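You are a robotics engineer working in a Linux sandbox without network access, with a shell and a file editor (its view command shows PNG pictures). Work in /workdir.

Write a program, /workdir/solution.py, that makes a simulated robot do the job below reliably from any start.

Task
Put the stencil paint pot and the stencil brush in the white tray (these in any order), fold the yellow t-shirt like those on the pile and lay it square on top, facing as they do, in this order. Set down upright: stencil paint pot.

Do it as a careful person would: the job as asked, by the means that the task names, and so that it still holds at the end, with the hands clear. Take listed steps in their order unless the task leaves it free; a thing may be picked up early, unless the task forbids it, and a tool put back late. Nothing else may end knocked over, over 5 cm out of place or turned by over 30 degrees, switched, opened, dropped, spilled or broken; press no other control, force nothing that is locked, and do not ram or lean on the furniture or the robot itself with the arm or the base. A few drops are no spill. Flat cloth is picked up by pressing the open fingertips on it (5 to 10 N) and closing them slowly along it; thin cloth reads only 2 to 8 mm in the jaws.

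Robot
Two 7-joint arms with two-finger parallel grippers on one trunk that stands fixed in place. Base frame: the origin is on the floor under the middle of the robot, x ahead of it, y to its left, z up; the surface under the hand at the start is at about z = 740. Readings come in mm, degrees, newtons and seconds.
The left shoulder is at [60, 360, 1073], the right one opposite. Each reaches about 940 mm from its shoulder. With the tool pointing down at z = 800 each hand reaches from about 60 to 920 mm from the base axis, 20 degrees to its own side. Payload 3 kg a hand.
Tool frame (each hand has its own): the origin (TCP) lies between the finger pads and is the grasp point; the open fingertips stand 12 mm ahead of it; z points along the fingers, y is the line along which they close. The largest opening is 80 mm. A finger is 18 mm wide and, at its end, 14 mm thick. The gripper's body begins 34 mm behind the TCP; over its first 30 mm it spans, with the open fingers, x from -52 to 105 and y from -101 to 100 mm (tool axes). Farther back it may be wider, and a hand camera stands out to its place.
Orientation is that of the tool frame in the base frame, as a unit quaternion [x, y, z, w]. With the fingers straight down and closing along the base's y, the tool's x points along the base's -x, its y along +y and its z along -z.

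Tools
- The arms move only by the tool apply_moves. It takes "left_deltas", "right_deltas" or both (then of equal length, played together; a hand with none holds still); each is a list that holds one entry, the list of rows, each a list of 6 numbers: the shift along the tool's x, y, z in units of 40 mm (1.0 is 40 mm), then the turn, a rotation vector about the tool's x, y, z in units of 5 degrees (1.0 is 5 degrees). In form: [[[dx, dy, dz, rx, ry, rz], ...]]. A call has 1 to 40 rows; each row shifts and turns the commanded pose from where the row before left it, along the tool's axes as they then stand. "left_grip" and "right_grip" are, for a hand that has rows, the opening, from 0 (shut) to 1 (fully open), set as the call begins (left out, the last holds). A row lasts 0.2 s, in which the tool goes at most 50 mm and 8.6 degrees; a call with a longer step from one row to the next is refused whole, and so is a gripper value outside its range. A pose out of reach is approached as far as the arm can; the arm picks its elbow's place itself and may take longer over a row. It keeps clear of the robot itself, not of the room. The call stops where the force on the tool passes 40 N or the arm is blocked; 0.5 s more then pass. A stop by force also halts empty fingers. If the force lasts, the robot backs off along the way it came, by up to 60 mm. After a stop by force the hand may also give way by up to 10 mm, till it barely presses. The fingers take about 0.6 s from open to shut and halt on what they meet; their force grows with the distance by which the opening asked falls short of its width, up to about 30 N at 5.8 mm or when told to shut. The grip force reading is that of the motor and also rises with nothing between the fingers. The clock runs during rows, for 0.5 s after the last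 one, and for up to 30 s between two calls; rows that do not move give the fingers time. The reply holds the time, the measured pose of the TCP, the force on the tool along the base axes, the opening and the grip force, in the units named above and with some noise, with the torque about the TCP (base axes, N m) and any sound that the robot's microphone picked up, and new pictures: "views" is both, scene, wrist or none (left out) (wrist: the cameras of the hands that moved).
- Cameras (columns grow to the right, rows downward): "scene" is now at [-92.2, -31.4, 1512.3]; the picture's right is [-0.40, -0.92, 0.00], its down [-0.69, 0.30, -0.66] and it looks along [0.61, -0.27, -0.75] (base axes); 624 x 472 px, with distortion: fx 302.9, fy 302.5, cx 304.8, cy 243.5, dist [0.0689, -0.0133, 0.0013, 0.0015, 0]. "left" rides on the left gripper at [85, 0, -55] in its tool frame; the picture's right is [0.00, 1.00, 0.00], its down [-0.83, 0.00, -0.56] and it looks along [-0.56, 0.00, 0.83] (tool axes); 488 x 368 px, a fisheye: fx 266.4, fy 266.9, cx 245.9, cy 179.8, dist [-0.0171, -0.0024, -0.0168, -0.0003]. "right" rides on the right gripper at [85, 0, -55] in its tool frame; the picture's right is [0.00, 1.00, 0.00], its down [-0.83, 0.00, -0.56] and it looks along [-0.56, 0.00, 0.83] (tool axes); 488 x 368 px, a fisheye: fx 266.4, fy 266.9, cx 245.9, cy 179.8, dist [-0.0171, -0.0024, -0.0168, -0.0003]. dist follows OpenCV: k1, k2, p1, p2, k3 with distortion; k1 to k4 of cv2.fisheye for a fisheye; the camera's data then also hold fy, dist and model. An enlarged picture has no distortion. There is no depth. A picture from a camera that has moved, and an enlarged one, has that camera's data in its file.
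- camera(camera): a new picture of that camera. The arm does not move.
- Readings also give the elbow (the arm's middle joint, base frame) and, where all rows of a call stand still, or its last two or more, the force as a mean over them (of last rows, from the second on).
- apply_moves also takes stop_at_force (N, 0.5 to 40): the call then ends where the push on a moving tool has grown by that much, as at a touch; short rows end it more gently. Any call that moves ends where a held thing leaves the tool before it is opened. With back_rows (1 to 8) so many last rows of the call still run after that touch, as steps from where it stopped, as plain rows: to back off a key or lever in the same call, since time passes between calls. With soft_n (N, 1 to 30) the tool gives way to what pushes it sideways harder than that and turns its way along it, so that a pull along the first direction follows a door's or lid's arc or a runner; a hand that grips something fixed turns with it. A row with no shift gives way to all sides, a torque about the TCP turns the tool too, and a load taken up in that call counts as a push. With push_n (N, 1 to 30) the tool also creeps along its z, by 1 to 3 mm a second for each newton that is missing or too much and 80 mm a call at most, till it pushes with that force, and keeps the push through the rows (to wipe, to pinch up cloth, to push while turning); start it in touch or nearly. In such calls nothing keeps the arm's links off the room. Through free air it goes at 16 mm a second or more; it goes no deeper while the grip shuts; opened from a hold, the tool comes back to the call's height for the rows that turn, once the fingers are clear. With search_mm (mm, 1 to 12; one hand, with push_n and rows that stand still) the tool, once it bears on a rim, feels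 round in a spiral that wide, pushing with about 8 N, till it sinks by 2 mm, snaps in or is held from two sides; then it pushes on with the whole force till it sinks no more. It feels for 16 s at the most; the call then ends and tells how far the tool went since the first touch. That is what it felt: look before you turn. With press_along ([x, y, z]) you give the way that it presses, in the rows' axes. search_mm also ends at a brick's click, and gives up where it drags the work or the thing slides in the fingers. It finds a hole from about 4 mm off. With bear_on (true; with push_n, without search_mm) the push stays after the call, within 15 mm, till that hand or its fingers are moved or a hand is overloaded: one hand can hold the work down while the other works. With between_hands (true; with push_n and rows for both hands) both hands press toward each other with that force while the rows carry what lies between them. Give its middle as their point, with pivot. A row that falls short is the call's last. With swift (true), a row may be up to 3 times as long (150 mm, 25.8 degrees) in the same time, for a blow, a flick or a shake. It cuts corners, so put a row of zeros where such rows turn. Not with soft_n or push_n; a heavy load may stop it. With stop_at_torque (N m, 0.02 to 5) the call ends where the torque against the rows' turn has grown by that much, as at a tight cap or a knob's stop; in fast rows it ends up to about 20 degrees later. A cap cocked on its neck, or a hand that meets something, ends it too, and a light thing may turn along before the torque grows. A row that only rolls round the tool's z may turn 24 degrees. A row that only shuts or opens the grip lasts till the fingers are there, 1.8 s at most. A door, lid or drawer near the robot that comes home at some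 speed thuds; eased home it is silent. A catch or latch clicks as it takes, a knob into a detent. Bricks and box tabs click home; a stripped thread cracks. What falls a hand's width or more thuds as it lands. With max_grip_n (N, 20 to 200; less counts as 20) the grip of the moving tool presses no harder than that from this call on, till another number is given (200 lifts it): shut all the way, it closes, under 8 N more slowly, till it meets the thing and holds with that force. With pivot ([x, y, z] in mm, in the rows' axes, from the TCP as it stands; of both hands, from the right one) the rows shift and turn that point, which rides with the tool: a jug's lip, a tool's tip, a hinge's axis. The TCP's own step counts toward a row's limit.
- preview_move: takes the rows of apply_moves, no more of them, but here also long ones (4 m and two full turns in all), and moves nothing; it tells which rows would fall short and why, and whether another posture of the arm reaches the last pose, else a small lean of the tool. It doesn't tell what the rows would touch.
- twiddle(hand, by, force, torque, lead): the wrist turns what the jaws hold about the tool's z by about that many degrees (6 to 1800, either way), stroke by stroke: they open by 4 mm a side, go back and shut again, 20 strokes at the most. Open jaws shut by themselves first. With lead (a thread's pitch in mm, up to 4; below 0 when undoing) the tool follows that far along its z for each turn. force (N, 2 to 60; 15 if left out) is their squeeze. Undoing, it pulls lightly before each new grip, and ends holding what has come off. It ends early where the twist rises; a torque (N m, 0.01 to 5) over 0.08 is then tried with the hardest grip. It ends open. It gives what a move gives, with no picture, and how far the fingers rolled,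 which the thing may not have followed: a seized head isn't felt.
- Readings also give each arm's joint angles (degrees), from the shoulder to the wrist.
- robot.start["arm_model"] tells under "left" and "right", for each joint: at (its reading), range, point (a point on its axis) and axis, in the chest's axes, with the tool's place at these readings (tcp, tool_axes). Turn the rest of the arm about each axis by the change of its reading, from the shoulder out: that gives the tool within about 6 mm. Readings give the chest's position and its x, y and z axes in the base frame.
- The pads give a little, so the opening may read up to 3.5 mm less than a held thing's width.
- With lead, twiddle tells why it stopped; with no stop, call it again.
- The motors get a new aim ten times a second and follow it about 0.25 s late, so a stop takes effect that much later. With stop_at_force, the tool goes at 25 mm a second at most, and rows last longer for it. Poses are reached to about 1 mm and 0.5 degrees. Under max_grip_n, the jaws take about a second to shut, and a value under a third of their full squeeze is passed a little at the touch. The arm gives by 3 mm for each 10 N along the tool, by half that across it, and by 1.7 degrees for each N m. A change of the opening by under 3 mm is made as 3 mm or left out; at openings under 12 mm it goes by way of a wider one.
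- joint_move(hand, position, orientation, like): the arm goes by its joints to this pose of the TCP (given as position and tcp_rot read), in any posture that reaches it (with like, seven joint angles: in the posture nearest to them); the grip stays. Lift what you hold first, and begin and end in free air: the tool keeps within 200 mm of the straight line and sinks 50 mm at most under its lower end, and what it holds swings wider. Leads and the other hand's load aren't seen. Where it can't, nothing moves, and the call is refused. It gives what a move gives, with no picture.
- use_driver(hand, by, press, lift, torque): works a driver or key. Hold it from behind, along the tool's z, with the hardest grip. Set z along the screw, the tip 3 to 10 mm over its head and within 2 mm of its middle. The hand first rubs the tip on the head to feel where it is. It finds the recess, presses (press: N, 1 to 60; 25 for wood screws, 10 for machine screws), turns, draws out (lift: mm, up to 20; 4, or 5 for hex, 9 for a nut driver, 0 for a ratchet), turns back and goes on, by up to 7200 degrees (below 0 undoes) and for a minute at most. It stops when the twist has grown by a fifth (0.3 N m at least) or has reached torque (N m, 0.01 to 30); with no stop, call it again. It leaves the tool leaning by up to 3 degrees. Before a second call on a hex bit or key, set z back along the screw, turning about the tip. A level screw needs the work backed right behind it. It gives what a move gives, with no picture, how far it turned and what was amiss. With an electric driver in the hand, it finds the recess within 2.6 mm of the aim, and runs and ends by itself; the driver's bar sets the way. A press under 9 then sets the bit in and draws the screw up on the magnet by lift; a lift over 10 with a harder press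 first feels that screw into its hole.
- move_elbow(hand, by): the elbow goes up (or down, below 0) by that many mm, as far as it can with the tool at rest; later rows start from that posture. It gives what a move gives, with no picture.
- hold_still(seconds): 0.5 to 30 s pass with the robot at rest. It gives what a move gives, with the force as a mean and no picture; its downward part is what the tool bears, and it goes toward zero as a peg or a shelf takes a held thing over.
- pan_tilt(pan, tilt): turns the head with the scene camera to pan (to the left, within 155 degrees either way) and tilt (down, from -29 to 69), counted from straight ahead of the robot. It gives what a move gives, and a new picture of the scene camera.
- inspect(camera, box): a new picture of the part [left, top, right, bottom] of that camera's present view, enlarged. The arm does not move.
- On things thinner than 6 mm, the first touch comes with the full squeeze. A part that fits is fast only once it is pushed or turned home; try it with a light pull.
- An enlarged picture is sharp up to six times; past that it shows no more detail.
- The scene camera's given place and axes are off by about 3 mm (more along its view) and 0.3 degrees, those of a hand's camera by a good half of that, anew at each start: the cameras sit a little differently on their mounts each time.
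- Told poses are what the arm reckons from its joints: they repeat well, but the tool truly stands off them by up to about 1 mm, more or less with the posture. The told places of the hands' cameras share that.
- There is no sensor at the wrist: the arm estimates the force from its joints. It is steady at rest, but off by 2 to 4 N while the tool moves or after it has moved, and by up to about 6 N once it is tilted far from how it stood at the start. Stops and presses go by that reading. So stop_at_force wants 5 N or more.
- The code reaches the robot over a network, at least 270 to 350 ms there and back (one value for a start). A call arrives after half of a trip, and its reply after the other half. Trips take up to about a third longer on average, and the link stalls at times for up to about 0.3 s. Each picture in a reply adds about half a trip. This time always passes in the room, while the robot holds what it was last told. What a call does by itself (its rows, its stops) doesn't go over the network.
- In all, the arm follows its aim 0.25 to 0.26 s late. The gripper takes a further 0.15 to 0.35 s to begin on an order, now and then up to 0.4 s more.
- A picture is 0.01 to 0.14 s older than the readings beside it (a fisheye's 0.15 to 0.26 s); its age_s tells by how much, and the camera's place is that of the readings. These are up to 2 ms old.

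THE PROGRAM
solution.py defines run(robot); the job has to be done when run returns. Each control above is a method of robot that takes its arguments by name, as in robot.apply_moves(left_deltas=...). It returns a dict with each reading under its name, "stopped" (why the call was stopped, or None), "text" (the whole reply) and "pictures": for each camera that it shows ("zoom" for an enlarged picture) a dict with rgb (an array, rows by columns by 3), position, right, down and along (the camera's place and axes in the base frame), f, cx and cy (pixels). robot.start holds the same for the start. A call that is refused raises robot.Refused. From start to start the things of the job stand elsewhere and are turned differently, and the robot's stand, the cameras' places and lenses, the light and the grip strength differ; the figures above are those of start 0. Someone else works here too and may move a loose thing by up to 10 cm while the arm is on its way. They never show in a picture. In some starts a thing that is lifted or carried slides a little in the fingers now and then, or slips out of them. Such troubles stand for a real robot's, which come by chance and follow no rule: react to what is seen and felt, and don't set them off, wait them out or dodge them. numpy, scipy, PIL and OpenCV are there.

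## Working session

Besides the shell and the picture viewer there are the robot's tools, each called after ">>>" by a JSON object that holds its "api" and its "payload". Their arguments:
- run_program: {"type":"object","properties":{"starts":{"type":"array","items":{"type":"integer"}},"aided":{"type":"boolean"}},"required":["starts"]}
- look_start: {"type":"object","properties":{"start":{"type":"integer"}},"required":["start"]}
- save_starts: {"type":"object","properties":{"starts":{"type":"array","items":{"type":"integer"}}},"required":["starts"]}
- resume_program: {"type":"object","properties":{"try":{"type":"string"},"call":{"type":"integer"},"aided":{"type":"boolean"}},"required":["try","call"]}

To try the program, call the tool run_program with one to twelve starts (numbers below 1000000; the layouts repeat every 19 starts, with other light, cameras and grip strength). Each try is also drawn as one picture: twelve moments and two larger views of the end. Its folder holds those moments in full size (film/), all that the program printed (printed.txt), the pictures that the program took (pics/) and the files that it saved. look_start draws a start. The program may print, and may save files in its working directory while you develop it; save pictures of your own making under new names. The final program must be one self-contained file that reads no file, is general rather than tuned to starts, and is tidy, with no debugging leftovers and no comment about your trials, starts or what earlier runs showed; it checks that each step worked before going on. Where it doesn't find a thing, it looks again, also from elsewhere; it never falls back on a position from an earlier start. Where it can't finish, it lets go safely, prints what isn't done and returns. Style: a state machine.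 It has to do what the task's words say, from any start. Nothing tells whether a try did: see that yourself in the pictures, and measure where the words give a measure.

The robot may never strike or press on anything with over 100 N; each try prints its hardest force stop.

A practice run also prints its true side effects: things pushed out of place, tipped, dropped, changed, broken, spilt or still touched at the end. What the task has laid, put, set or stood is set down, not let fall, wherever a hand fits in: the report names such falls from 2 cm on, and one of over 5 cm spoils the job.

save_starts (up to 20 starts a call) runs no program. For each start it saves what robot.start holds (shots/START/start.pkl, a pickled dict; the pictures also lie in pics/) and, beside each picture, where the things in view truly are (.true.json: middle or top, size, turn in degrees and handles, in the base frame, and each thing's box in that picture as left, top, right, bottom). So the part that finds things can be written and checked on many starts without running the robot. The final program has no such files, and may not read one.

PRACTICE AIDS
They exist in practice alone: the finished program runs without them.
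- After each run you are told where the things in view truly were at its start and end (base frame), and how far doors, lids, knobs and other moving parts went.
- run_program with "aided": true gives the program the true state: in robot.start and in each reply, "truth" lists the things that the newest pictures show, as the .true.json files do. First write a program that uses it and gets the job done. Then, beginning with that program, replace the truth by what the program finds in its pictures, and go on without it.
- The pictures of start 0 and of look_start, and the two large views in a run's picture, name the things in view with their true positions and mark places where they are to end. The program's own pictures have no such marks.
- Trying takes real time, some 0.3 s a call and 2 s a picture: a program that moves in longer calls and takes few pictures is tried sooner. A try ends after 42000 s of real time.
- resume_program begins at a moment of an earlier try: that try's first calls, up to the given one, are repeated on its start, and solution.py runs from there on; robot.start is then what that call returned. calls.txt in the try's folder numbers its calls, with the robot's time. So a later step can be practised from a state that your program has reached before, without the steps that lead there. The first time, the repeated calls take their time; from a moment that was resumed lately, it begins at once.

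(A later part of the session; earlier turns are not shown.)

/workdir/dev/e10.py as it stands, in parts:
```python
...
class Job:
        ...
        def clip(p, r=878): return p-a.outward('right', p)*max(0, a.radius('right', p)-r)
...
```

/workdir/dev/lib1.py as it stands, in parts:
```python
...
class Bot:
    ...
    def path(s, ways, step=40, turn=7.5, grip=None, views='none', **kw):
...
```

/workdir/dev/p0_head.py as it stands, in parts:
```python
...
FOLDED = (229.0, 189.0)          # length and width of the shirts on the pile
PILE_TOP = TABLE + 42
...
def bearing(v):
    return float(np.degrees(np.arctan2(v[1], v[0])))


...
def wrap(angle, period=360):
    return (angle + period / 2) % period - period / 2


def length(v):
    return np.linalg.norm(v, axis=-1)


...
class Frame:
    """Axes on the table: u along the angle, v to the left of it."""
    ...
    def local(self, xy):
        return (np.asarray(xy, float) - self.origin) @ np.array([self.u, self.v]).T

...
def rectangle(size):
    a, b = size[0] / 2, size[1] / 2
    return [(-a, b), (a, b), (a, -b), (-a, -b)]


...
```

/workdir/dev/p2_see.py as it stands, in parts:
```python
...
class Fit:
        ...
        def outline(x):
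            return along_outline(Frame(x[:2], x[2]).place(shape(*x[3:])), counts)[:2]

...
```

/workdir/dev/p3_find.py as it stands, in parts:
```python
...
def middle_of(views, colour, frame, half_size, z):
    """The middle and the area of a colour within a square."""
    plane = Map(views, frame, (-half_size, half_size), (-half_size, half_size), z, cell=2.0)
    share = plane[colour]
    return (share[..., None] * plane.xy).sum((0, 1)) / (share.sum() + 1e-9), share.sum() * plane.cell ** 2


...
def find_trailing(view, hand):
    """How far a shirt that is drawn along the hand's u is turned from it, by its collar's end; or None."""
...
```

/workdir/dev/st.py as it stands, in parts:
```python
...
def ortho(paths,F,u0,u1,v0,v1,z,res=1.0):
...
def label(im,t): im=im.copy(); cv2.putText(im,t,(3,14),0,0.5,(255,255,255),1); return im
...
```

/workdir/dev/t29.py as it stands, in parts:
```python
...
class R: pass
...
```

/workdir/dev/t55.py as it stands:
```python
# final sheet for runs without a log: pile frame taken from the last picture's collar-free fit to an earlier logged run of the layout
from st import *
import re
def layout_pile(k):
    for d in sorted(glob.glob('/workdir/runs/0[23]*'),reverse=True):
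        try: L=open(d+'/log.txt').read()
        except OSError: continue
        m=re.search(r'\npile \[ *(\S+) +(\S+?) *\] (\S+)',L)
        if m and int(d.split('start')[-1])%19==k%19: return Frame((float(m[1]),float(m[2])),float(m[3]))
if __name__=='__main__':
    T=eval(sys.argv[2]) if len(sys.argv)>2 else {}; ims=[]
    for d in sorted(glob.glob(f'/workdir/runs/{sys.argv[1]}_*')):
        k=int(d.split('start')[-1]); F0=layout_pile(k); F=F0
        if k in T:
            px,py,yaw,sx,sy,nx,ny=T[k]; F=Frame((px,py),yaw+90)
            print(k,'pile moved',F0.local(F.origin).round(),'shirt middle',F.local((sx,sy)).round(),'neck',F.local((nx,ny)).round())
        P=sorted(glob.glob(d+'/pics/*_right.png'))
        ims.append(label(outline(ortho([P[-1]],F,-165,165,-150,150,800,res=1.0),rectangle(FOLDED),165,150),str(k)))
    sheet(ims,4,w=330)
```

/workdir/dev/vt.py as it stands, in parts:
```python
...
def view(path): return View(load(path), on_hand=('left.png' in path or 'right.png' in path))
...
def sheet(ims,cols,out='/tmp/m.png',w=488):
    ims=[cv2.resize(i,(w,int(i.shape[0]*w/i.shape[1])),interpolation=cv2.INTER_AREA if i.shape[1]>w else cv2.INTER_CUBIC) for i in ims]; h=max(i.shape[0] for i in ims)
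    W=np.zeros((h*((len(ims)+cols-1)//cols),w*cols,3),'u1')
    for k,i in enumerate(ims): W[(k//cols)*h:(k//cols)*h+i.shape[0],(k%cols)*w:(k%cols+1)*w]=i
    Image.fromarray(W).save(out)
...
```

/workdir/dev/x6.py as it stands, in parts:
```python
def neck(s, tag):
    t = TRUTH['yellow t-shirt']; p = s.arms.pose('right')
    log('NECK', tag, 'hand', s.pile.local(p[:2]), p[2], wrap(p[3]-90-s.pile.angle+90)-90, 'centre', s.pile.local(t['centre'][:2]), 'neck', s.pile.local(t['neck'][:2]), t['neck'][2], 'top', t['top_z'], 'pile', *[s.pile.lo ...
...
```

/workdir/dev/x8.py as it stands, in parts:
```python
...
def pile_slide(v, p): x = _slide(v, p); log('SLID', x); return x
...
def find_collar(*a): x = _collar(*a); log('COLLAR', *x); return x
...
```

```bash
cd /workdir/dev; cat st.py | head -80; ls ../runs/037_start359/pics | tail -30; ls ../runs/037_start359/ ../runs/037_start359/film; tail -30 ../runs/037_start359/calls.txt
```

```text
from vt import *
import re
def ortho(paths,F,u0,u1,v0,v1,z,res=1.0):
    vs=[view(p) for p in paths]
    U,Vv=np.meshgrid(np.arange(u1,u0,-res),np.arange(v1,v0,-res),indexing='ij'); P=at_height(F(U,Vv),z)
    out=np.zeros(U.shape+(3,),'u1'); best=np.zeros(U.shape)
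    for v in vs:
        a,b=v.project(P); w=v.weight(P)*(v.sample('seen',P)>0.5)
        im=cv2.remap(v.picture['rgb'],a.astype('f4'),b.astype('f4'),cv2.INTER_CUBIC); im=np.clip(im*(165/np.percentile(v.picture['rgb'][...,1],90)),0,255).astype('u1')
        out[w>best]=im[w>best]; best=np.maximum(best,w)
    return out
def fits(d):
    o={}
    for l in open(d+'/log.txt'):
        m=re.match(r'(?:FIT )?(\w+) \[ *(\S+) +(\S+?) *\] (\S+)',l)
        if m and (l.startswith('FIT') or l.startswith('pile')): o[m[1]]=Frame((float(m[2]),float(m[3])),float(m[4]))
    return o
def label(im,t): im=im.copy(); cv2.putText(im,t,(3,14),0,0.5,(255,255,255),1); return im
def outline(im,corners,u1,v1,res=1.0):
    cv2.polylines(im,[np.array([((v1-v)/res,(u1-u)/res) for u,v in corners]).round().astype('i4')],True,(255,0,255),1); return im
083_right.json
083_right.png
093_right.json
093_right.png
095_right.json
095_right.png
101_right.json
101_right.png
109_right.json
109_right.png
111_right.json
111_right.png
112_left.json
112_left.png
115_right.json
115_right.png
116_right.json
116_right.png
117_right.json
117_right.png
118_right.json
118_right.png
119_right.json
119_right.png
120_right.json
120_right.png
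121_right.json
121_right.png
133_right.json
133_right.png
../runs/037_start359/:
calls.txt
film
film.png
pics
printed.txt
solution.py

../runs/037_start359/film:
00_0s.png
01_10s.png
02_28s.png
03_48s.png
04_64s.png
05_81s.png
06_111s.png
07_133s.png
08_163s.png
09_194s.png
10_233s.png
11_263s.png
75 196.1 s apply_moves
76 197.3 s apply_moves
77 201.5 s apply_moves
78 203.5 s apply_moves
79 204.7 s apply_moves
80 207.2 s apply_moves
81 208.6 s apply_moves
82 211.8 s apply_moves
83 213.4 s apply_moves
84 218.6 s apply_moves
85 224.8 s apply_moves
86 229.0 s apply_moves
87 232.6 s apply_moves
88 235.2 s apply_moves
89 236.8 s apply_moves
90 238.4 s apply_moves
91 240.0 s apply_moves
92 241.6 s apply_moves
93 243.2 s apply_moves
94 244.7 s apply_moves
95 245.9 s apply_moves
96 247.3 s apply_moves
97 249.1 s apply_moves
98 252.7 s apply_moves
99 253.9 s apply_moves
100 255.7 s apply_moves
101 257.3 s apply_moves
102 259.1 s apply_moves
103 260.3 s apply_moves
104 262.5 s apply_moves
```

```bash
cd /workdir/dev; cat vt.py; cat > t62.py <<'E'
# the look before the last bend: the right and (if any) left views laid flat in the hand's frame, with the found trail
from t55 import *
import os
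def hand_of(p):
    v=view(p); R=np.array([v.picture[a] for a in ('right','down','along')]); X=-0.829*R[1]-0.559*R[2]; Z=-0.559*R[1]+0.829*R[2]; tcp=v.position-85*X+55*Z
    return Frame(tcp[:2],bearing(-X)-90),tcp[2]
def tow_pics(d):
    P=sorted(glob.glob(d+'/pics/*_right.png')); S=[]
    for p in P[::-1]:
        h,z=hand_of(p)
        if z>1000 and any(s[2]<1000 for s in S): break
        S.append((p,h,z))
    return S[::-1]
if __name__=='__main__':
    ims=[]
    for a in sys.argv[1:]:
        d=glob.glob(f'/workdir/runs/*_start{a}')[-1]; F=layout_pile(int(a)); S=tow_pics(d)
        p,h,z=S[1]; n=int(os.path.basename(p)[:3]); L=glob.glob(d+f'/pics/{n+1:03d}_left.png')+glob.glob(d+f'/pics/{n+2:03d}_left.png')
        hand=Frame(h.origin,h.angle)
        for q in [p]+L:
            t=find_trailing(view(q),hand)
            print(a,os.path.basename(q),'hand',F.local(h.origin).round(),round(wrap(h.angle-F.angle+180)),'trail',t)
            ims.append(label(ortho([q],hand,-260,120,-190,190,745),f'{a} {t}'))
    sheet(ims,4,w=380)
E
rm -f /tmp/m.png; python3 t62.py 359 365 356 357 358 360 361 362 363 364 366 367
```

```text
import json,glob,sys,time
from PIL import Image
src=''.join(open(f'/workdir/dev/{n}.py').read() for n in ('p0_head','p1_arms','p2_see','p3_find','p4_fold'))
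DBG=0
exec(src)
def load(path):
    d=json.load(open(path.replace('.png','.json'))); d['rgb']=np.array(Image.open(path).convert('RGB')); return d
def view(path): return View(load(path), on_hand=('left.png' in path or 'right.png' in path))
def labels(v):
    o=np.zeros(v.clear.shape+(3,),'u1')
    for n,c in (('seen',(90,90,90)),('table',(0,110,110)),('yellow',(255,220,0)),('wood',(170,90,30)),('red',(255,0,0)),('white',(255,255,255))): o[v.masks[n]>0]=c
    return o
def draw(v,pts,z,im=None,c=(255,0,255)):
    im=v.picture['rgb'].copy() if im is None else im
    a,b=v.project(at_height(pts,z) if np.shape(pts)[-1]==2 else pts)
    for x,y in zip(a.ravel(),b.ravel()): cv2.circle(im,(int(round(x)),int(round(y))),1,c,-1)
    return im
def sheet(ims,cols,out='/tmp/m.png',w=488):
    ims=[cv2.resize(i,(w,int(i.shape[0]*w/i.shape[1])),interpolation=cv2.INTER_AREA if i.shape[1]>w else cv2.INTER_CUBIC) for i in ims]; h=max(i.shape[0] for i in ims)
    W=np.zeros((h*((len(ims)+cols-1)//cols),w*cols,3),'u1')
    for k,i in enumerate(ims): W[(k//cols)*h:(k//cols)*h+i.shape[0],(k%cols)*w:(k%cols+1)*w]=i
    Image.fromarray(W).save(out)
def tframe(t):
    c = np.array(t['own_corners'])[:, :2]; h = (c[0]+c[1])/2
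    return Frame(h, bearing(np.array(t['neck'][:2])-h))
359 111_right.png hand [ 90. -33.] 41 trail None
359 112_left.png hand [ 90. -33.] 41 trail -15.0
365 111_right.png hand [ 94. -30.] 39 trail -25.5
356 109_right.png hand [ 95. -36.] 40 trail -12.0
357 107_right.png hand [ 94. -32.] 41 trail -10.5
358 107_right.png hand [102. -36.] 40 trail -9.0
360 110_right.png hand [ 95. -31.] 41 trail -7.5
361 106_right.png hand [ 97. -35.] 49 trail -12.0
362 110_right.png hand [ 93. -32.] 41 trail -4.5
363 108_right.png hand [ 94. -35.] 41 trail -6.0
364 136_right.png hand [69. -2.] 72 trail None
364 138_left.png hand [69. -2.] 72 trail -24.0
366 109_right.png hand [ 97. -34.] 41 trail -6.0
367 110_right.png hand [ 95. -13.] 77 trail None
367 112_left.png hand [ 95. -13.] 77 trail -18.0
```

View /tmp/m.png

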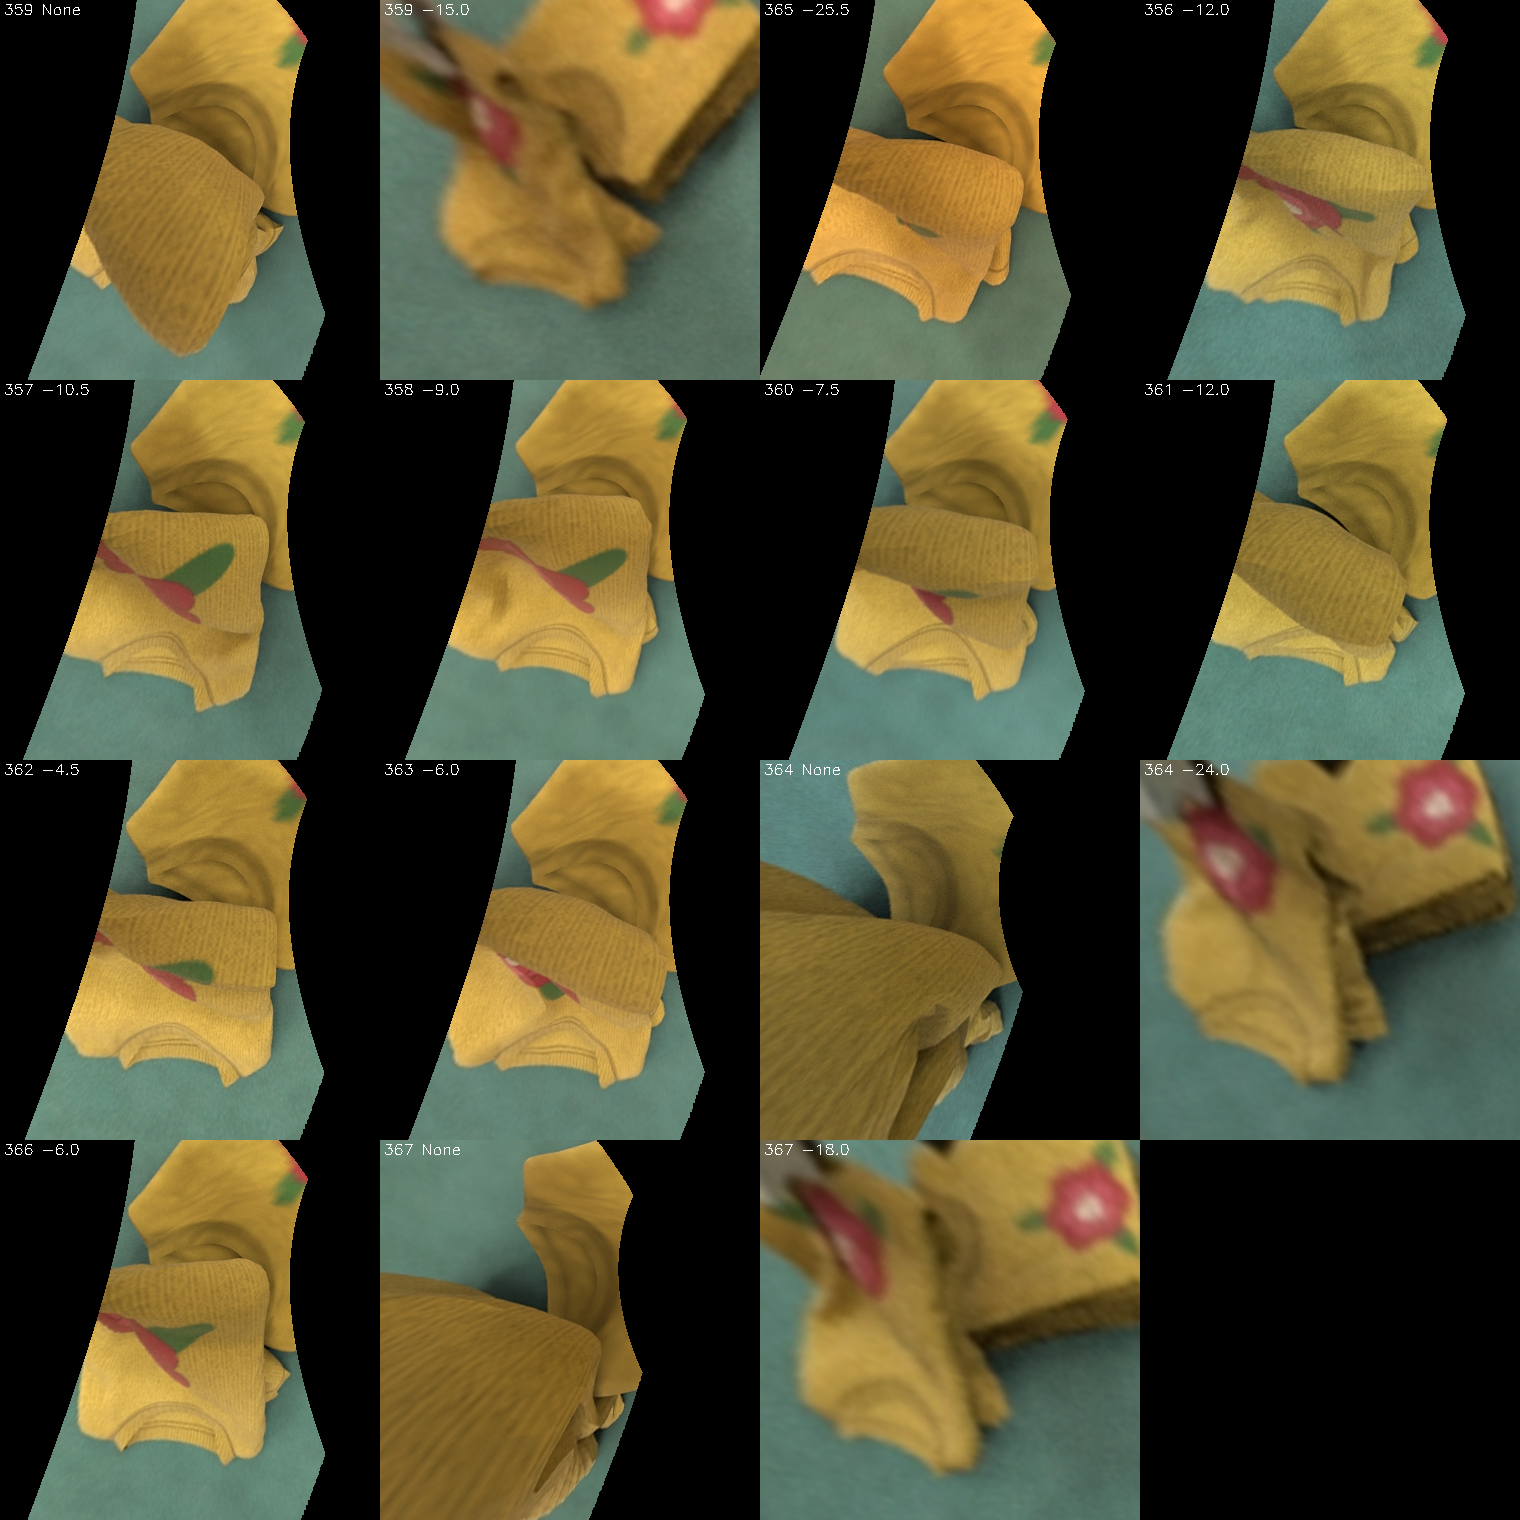

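```bash
cd /workdir/dev; cat > t63.py <<'E'
# trail, swerve, slide and final collar of every run with the present steering
from t62 import *
import pickle
rows=[]
for r in sys.argv[1:]:
  for d in sorted(glob.glob(f'/workdir/runs/{r}_start*')):
    k=int(d.split('start')[-1]); F=layout_pile(k)
    if r=='034' and k%2==0: continue
    S=tow_pics(d)
    # pile as the program measured it before the tow
    S=[s for s in S]
    i=next(i for i,s in enumerate(S) if length(F.local(s[1].origin)-(90,-25))<45 and s[2]<1000)
    p,h,z=S[i]; n=int(os.path.basename(p)[:3]); L=glob.glob(d+f'/pics/{n+1:03d}_left.png')+glob.glob(d+f'/pics/{n+2:03d}_left.png')
    t=find_trailing(view(p),h); src='R'
    if t is None and L: t=find_trailing(view(L[0]),h); src='L'
    T=[s for s in S[i+1:] if s[2]<1000]
    sl=[pile_slide(view(s[0]),F) for s in T]
    v=view(S[-1][0]); neck,c=find_collar(v,F,PILE_TOP+10); fl,area=middle_of([v],'red',F,170,PILE_TOP+18)
    slant=wrap(h.angle-F.angle+180); hv=F.local(h.origin)[1]
    drift=42+2.2*(t if t is not None else 5-0.4*slant)+0.62*slant+1.5*hv
    print(r,k,'L%-2d'%(k%19),src,'t',t,'slant %.0f hv %.0f aside %.0f'%(slant,hv,np.clip(-1.1*drift,-70,35)),'v3 %.0f'%F.local(T[0][1].origin)[1],'slide %.0f'%max(sl),'neck',neck.round(),'%.2f'%c,'flower',F.local(fl).round(),flush=True)
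E
python3 t63.py 032 034 036 037
```

```text
032 320 L16 R t -9.0 slant 40 hv -34 aside 5 v3 -10 slide 46 neck [60. -2.] 0.46 flower [-101.   11.]
032 321 L17 R t -16.5 slant 41 hv -31 aside 18 v3 4 slide 2 neck [90.  6.] 0.64 flower [-64.   8.]
032 322 L18 R t -9.0 slant 41 hv -34 aside 3 v3 -12 slide 11 neck [99. 20.] 0.60 flower [-64.   6.]
032 323 L0  R t -7.5 slant 50 hv -33 aside -7 v3 -34 slide 16 neck [94. 20.] 0.67 flower [-63.  15.]
032 324 L1  R t -7.5 slant 41 hv -30 aside -6 v3 -12 slide 0 neck [99. 18.] 0.64 flower [-56.  12.]
032 325 L2  R t -7.5 slant 41 hv -32 aside -4 v3 -15 slide 1 neck [108.   2.] 0.55 flower [-50.  12.]
032 326 L3  L t -16.5 slant 71 hv -6 aside -45 v3 -86 slide 4 neck [90.  0.] 0.70 flower [-67.   2.]
032 327 L4  R t -19.5 slant 39 hv -33 aside 29 v3 14 slide 4 neck [96.  8.] 0.67 flower [-60.  10.]
032 328 L5  R t -6.0 slant 41 hv -34 aside -4 v3 -19 slide 23 neck [78.  4.] 0.52 flower [-79.   9.]
032 329 L6  L t -22.5 slant 77 hv -14 aside -21 v3 -55 slide 0 neck [108.   0.] 0.60 flower [-47.  10.]
032 330 L7  R t -13.5 slant 40 hv -31 aside 11 v3 -1 slide -4 neck [106.  20.] 0.54 flower [-57.   7.]
032 331 L8  R t -10.5 slant 40 hv -34 aside 8 v3 -7 slide 0 neck [105.  10.] 0.59 flower [-50.  12.]
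034 333 L10 R t -13.5 slant 40 hv -33 aside 14 v3 -1 slide 1 neck [106.  -1.] 0.69 flower [-50.   7.]
034 335 L12 R t -15.0 slant 40 hv -34 aside 18 v3 8 slide -3 neck [105.  23.] 0.61 flower [-50.  16.]
034 337 L14 R t -1.5 slant 40 hv -35 aside -13 v3 -29 slide 0 neck [108.  -7.] 0.49 flower [-52.   9.]
034 339 L16 R t -4.5 slant 40 hv -34 aside -7 v3 -23 slide 9 neck [98. 12.] 0.62 flower [-58.   7.]
034 341 L18 R t -13.5 slant 41 hv -33 aside 14 v3 -0 slide 9 neck [98. -1.] 0.52 flower [-61.   7.]
034 343 L1  R t -9.0 slant 41 hv -35 aside 5 v3 -12 slide 2 neck [93.  6.] 0.58 flower [-65.   7.]
036 344 L2  R t -12.0 slant 41 hv -32 aside 8 v3 -3 slide 2 neck [118.  -4.] 0.63 flower [-36.  13.]
036 345 L3  L t -24.0 slant 72 hv -1 aside -35 v3 -67 slide 0 neck [104.   0.] 0.56 flower [-53.   1.]
036 346 L4  R t None slant 39 hv -32 aside 5 v3 22 slide 0 neck [106.  16.] 0.68 flower [-51.  13.]
036 347 L5  R t -10.5 slant 42 hv -31 aside 2 v3 -7 slide 0 neck [112.  -4.] 0.54 flower [-48.   4.]
036 348 L6  L t -24.0 slant 77 hv -13 aside -19 v3 -53 slide 0 neck [114.   8.] 0.69 flower [-45.   4.]
036 349 L7  R t -6.0 slant 40 hv -35 aside -1 v3 -19 slide 0 neck [100.  10.] 0.60 flower [-55.  12.]
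036 350 L8  R t -12.0 slant 41 hv -34 aside 11 v3 -3 slide 2 neck [120.   6.] 0.53 flower [-39.  13.]
036 351 L9  R t -12.0 slant 40 hv -34 aside 12 v3 -4 slide 1 neck [94. 10.] 0.68 flower [-61.   7.]
036 352 L10 R t -10.5 slant 40 hv -30 aside 2 v3 -4 slide 0 neck [104.  -2.] 0.58 flower [-56.   7.]
036 353 L11 R t -4.5 slant 41 hv -35 aside -6 v3 -18 slide 3 neck [100.   8.] 0.67 flower [-57.   8.]
036 354 L12 R t -19.5 slant 49 hv -38 aside 30 v3 -6 slide 0 neck [102.   8.] 0.72 flower [-54.   7.]
036 355 L13 R t -7.5 slant 43 hv -37 aside 5 v3 -21 slide 0 neck [108.  -1.] 0.52 flower [-52.   1.]
037 356 L14 R t -12.0 slant 40 hv -36 aside 15 v3 -7 slide 8 neck [104.  -2.] 0.70 flower [-53.  10.]
037 357 L15 R t -10.5 slant 41 hv -32 aside 4 v3 -3 slide 1 neck [99.  8.] 0.64 flower [-56.  11.]
037 358 L16 R t -9.0 slant 40 hv -36 aside 8 v3 -13 slide 0 neck [108.   0.] 0.60 flower [-46.  13.]
037 359 L17 L t -15.0 slant 41 hv -33 aside 17 v3 3 slide 3 neck [88. 29.] 0.62 flower [-70.  10.]
037 360 L18 R t -7.5 slant 41 hv -31 aside -4 v3 -13 slide 0 neck [96. 20.] 0.61 flower [-62.  16.]
037 361 L0  R t -12.0 slant 49 hv -35 aside 8 v3 -24 slide 2 neck [93. 23.] 0.66 flower [-63.   9.]
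037 362 L1  R t -4.5 slant 41 hv -32 aside -11 v3 -22 slide 2 neck [100.  16.] 0.60 flower [-58.   9.]
037 363 L2  R t -6.0 slant 41 hv -35 aside -2 v3 -22 slide 1 neck [106.  16.] 0.59 flower [-54.   5.]
037 364 L3  L t -24.0 slant 72 hv -2 aside -33 v3 -70 slide 0 neck [106.  -6.] 0.67 flower [-48.   6.]
037 365 L4  R t -25.5 slant 39 hv -30 aside 35 v3 24 slide 60 neck [ 98. -36.] 0.56 flower [-61.  -4.]
037 366 L5  R t -6.0 slant 41 hv -34 aside -3 v3 -20 slide 0 neck [110.  -1.] 0.57 flower [-48.   2.]
037 367 L6  L t -18.0 slant 77 hv -13 aside -33 v3 -65 slide 0 neck [110.   2.] 0.71 flower [-45.   4.]
```

```bash
cd /workdir/dev; grep -h -A3 -E "COLLAR" ../runs/034_*/log.txt | grep -E "COLLAR|PILES check" | cut -c1-170 | head -40; cat > t64.py <<'E'
from t62 import *
ims=[]
for a in sys.argv[1:]:
    d=glob.glob(f'/workdir/runs/*_start{a}')[-1]; F=layout_pile(int(a)); p=sorted(glob.glob(d+'/pics/*_right.png'))[-1]
    neck,c=find_collar(view(p),F,PILE_TOP+10)
    im=outline(ortho([p],F,-150,150,-135,135,796,res=1.0),rectangle(FOLDED),150,135)
    cv2.circle(im,(int(135-neck[1]),int(150-neck[0])),3,(255,0,0),-1)
    ims.append(label(im,f'{a} {neck.round()}'))
sheet(ims,6,w=270)
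E
rm -f /tmp/m.png; python3 t64.py 322 323 324 330 335 346 359 360 361 362 363 339  325 333 337 341 344 347 352 355 356 358 366 365
```

```text
COLLAR [94.5 18.5] 0.6
PILES check [-14.6  -1.5] -5 [-5.5 -0.5] -1 slid 10.0 centre [-18.9   6.4] neck [101.4  16.9] top 812.0
COLLAR [106.5  -1. ] 0.7
PILES check [4.2 4.2] -3 [-2.7  2.6] -1 slid 0.0 centre [-6.1 -8.2] neck [107.7 -12.1] top 824.0
COLLAR [93.  12.5] 0.7
PILES check [10.   9.8] -3 [-7.  -0.4] -0 slid 11.0 centre [-17.4   3.3] neck [98.  3.] top 816.0
COLLAR [105.  23.] 0.6
PILES check [10.9  4.9] -2 [-2.5 -4.3] -0 slid -1.0 centre [-4.6  4.4] neck [112.3   7.9] top 817.0
COLLAR [94.5  8. ] 0.6
PILES check [-2.7 -0.1] 1 [-6. -5.] -0 slid 16.0 centre [-23.7   0.1] neck [102.    1.7] top 814.0
COLLAR [108.  -7.] 0.5
PILES check [5.3 2.2] -3 [-2.3  0.6] -0 slid 4.0 centre [-10.6  -6.3] neck [108.5  -4.7] top 814.0
COLLAR [ 96.  -17.5] 0.6
PILES check [5.9 8.5] -1 [-6.5 -4.5] 1 slid 10.0 centre [-21.3  -5.1] neck [100.3 -14.4] top 813.0
COLLAR [97.5 12.5] 0.6
PILES check [ 8.  -0.1] -2 [-11.8  -3.4] -0 slid 12.0 centre [-10.6   0.1] neck [105.7   2.3] top 819.0
COLLAR [106.5   0.5] 0.6
PILES check [6.8 8.6] -3 [-6.4  0.2] -1 slid 9.0 centre [-15.3  -1.1] neck [105.8   5.8] top 814.0
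COLLAR [97.5 -1. ] 0.5
PILES check [ 7.2 -0.8] -2 [-9.8 -4.2] 3 slid 11.0 centre [-17.8  -2.4] neck [97.1  1.2] top 812.0
COLLAR [91.5 17. ] 0.6
PILES check [7.7 4. ] -3 [-7.6 -3.4] 0 slid 10.0 centre [-19.    0.5] neck [96.5  9.2] top 816.0
COLLAR [93.   6.5] 0.6
PILES check [2.3 5.4] -2 [-4.9 -2.6] 1 slid 15.0 centre [-25.   -0.2] neck [92.6  3.1] top 813.0
```

View /tmp/m.png

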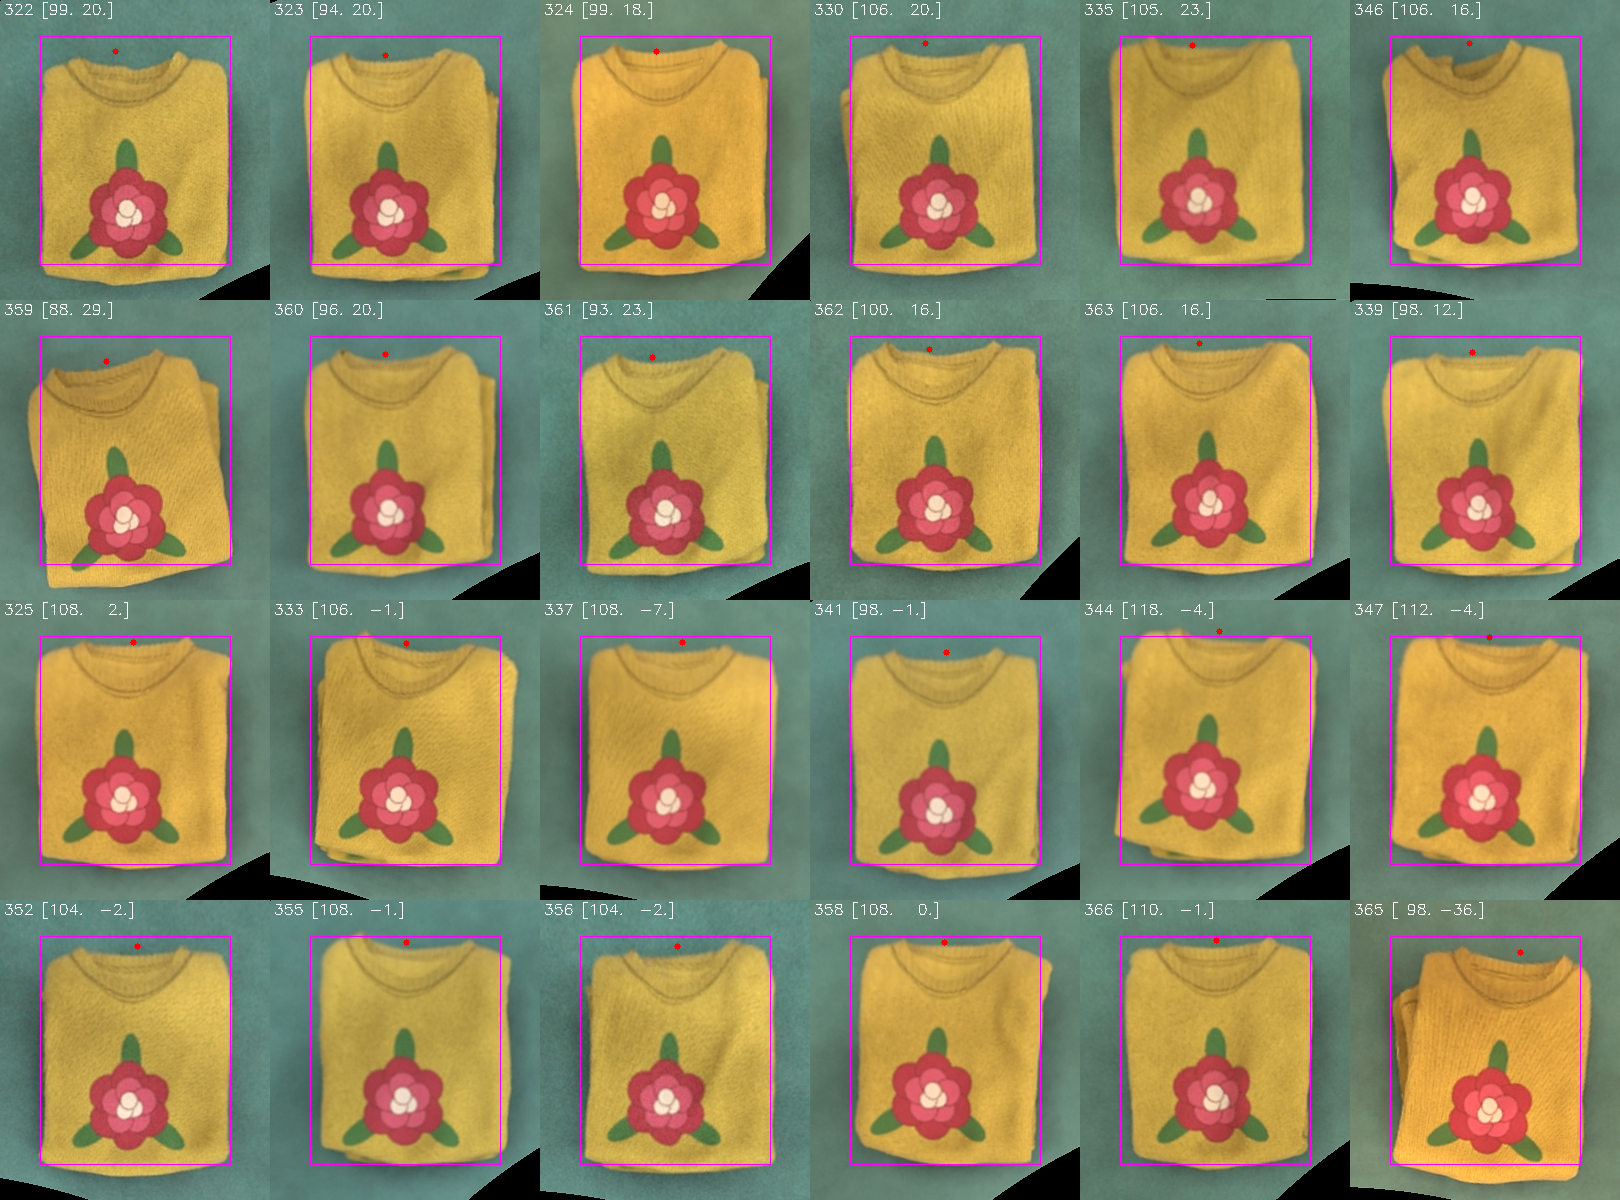

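```bash
cd /workdir/dev; cat > t65.py <<'E'
from t62 import *
ims=[]
for a in sys.argv[1:]:
    d=glob.glob(f'/workdir/runs/*_start{a}')[-1]; F=layout_pile(int(a)); S=[s for s in tow_pics(d) if s[2]<1000]
    for p,h,z in S[-7:][:1]+S[-7:][2:]:
        im=outline(ortho([p],F,-150,230,-135,135,790,res=1.0),rectangle(FOLDED),230,135); q=F.local(h.origin)
        cv2.circle(im,(int(135-q[1]),int(230-q[0])),3,(255,0,0),-1)
        ims.append(label(im,f'{a} {q.round()} z{z:.0f} a{wrap(h.angle-F.angle+180):.0f}'))
sheet(ims,6,w=250)
E
rm -f /tmp/m.png; python3 t65.py 359 361 356 364
```

```text
(no output)
```

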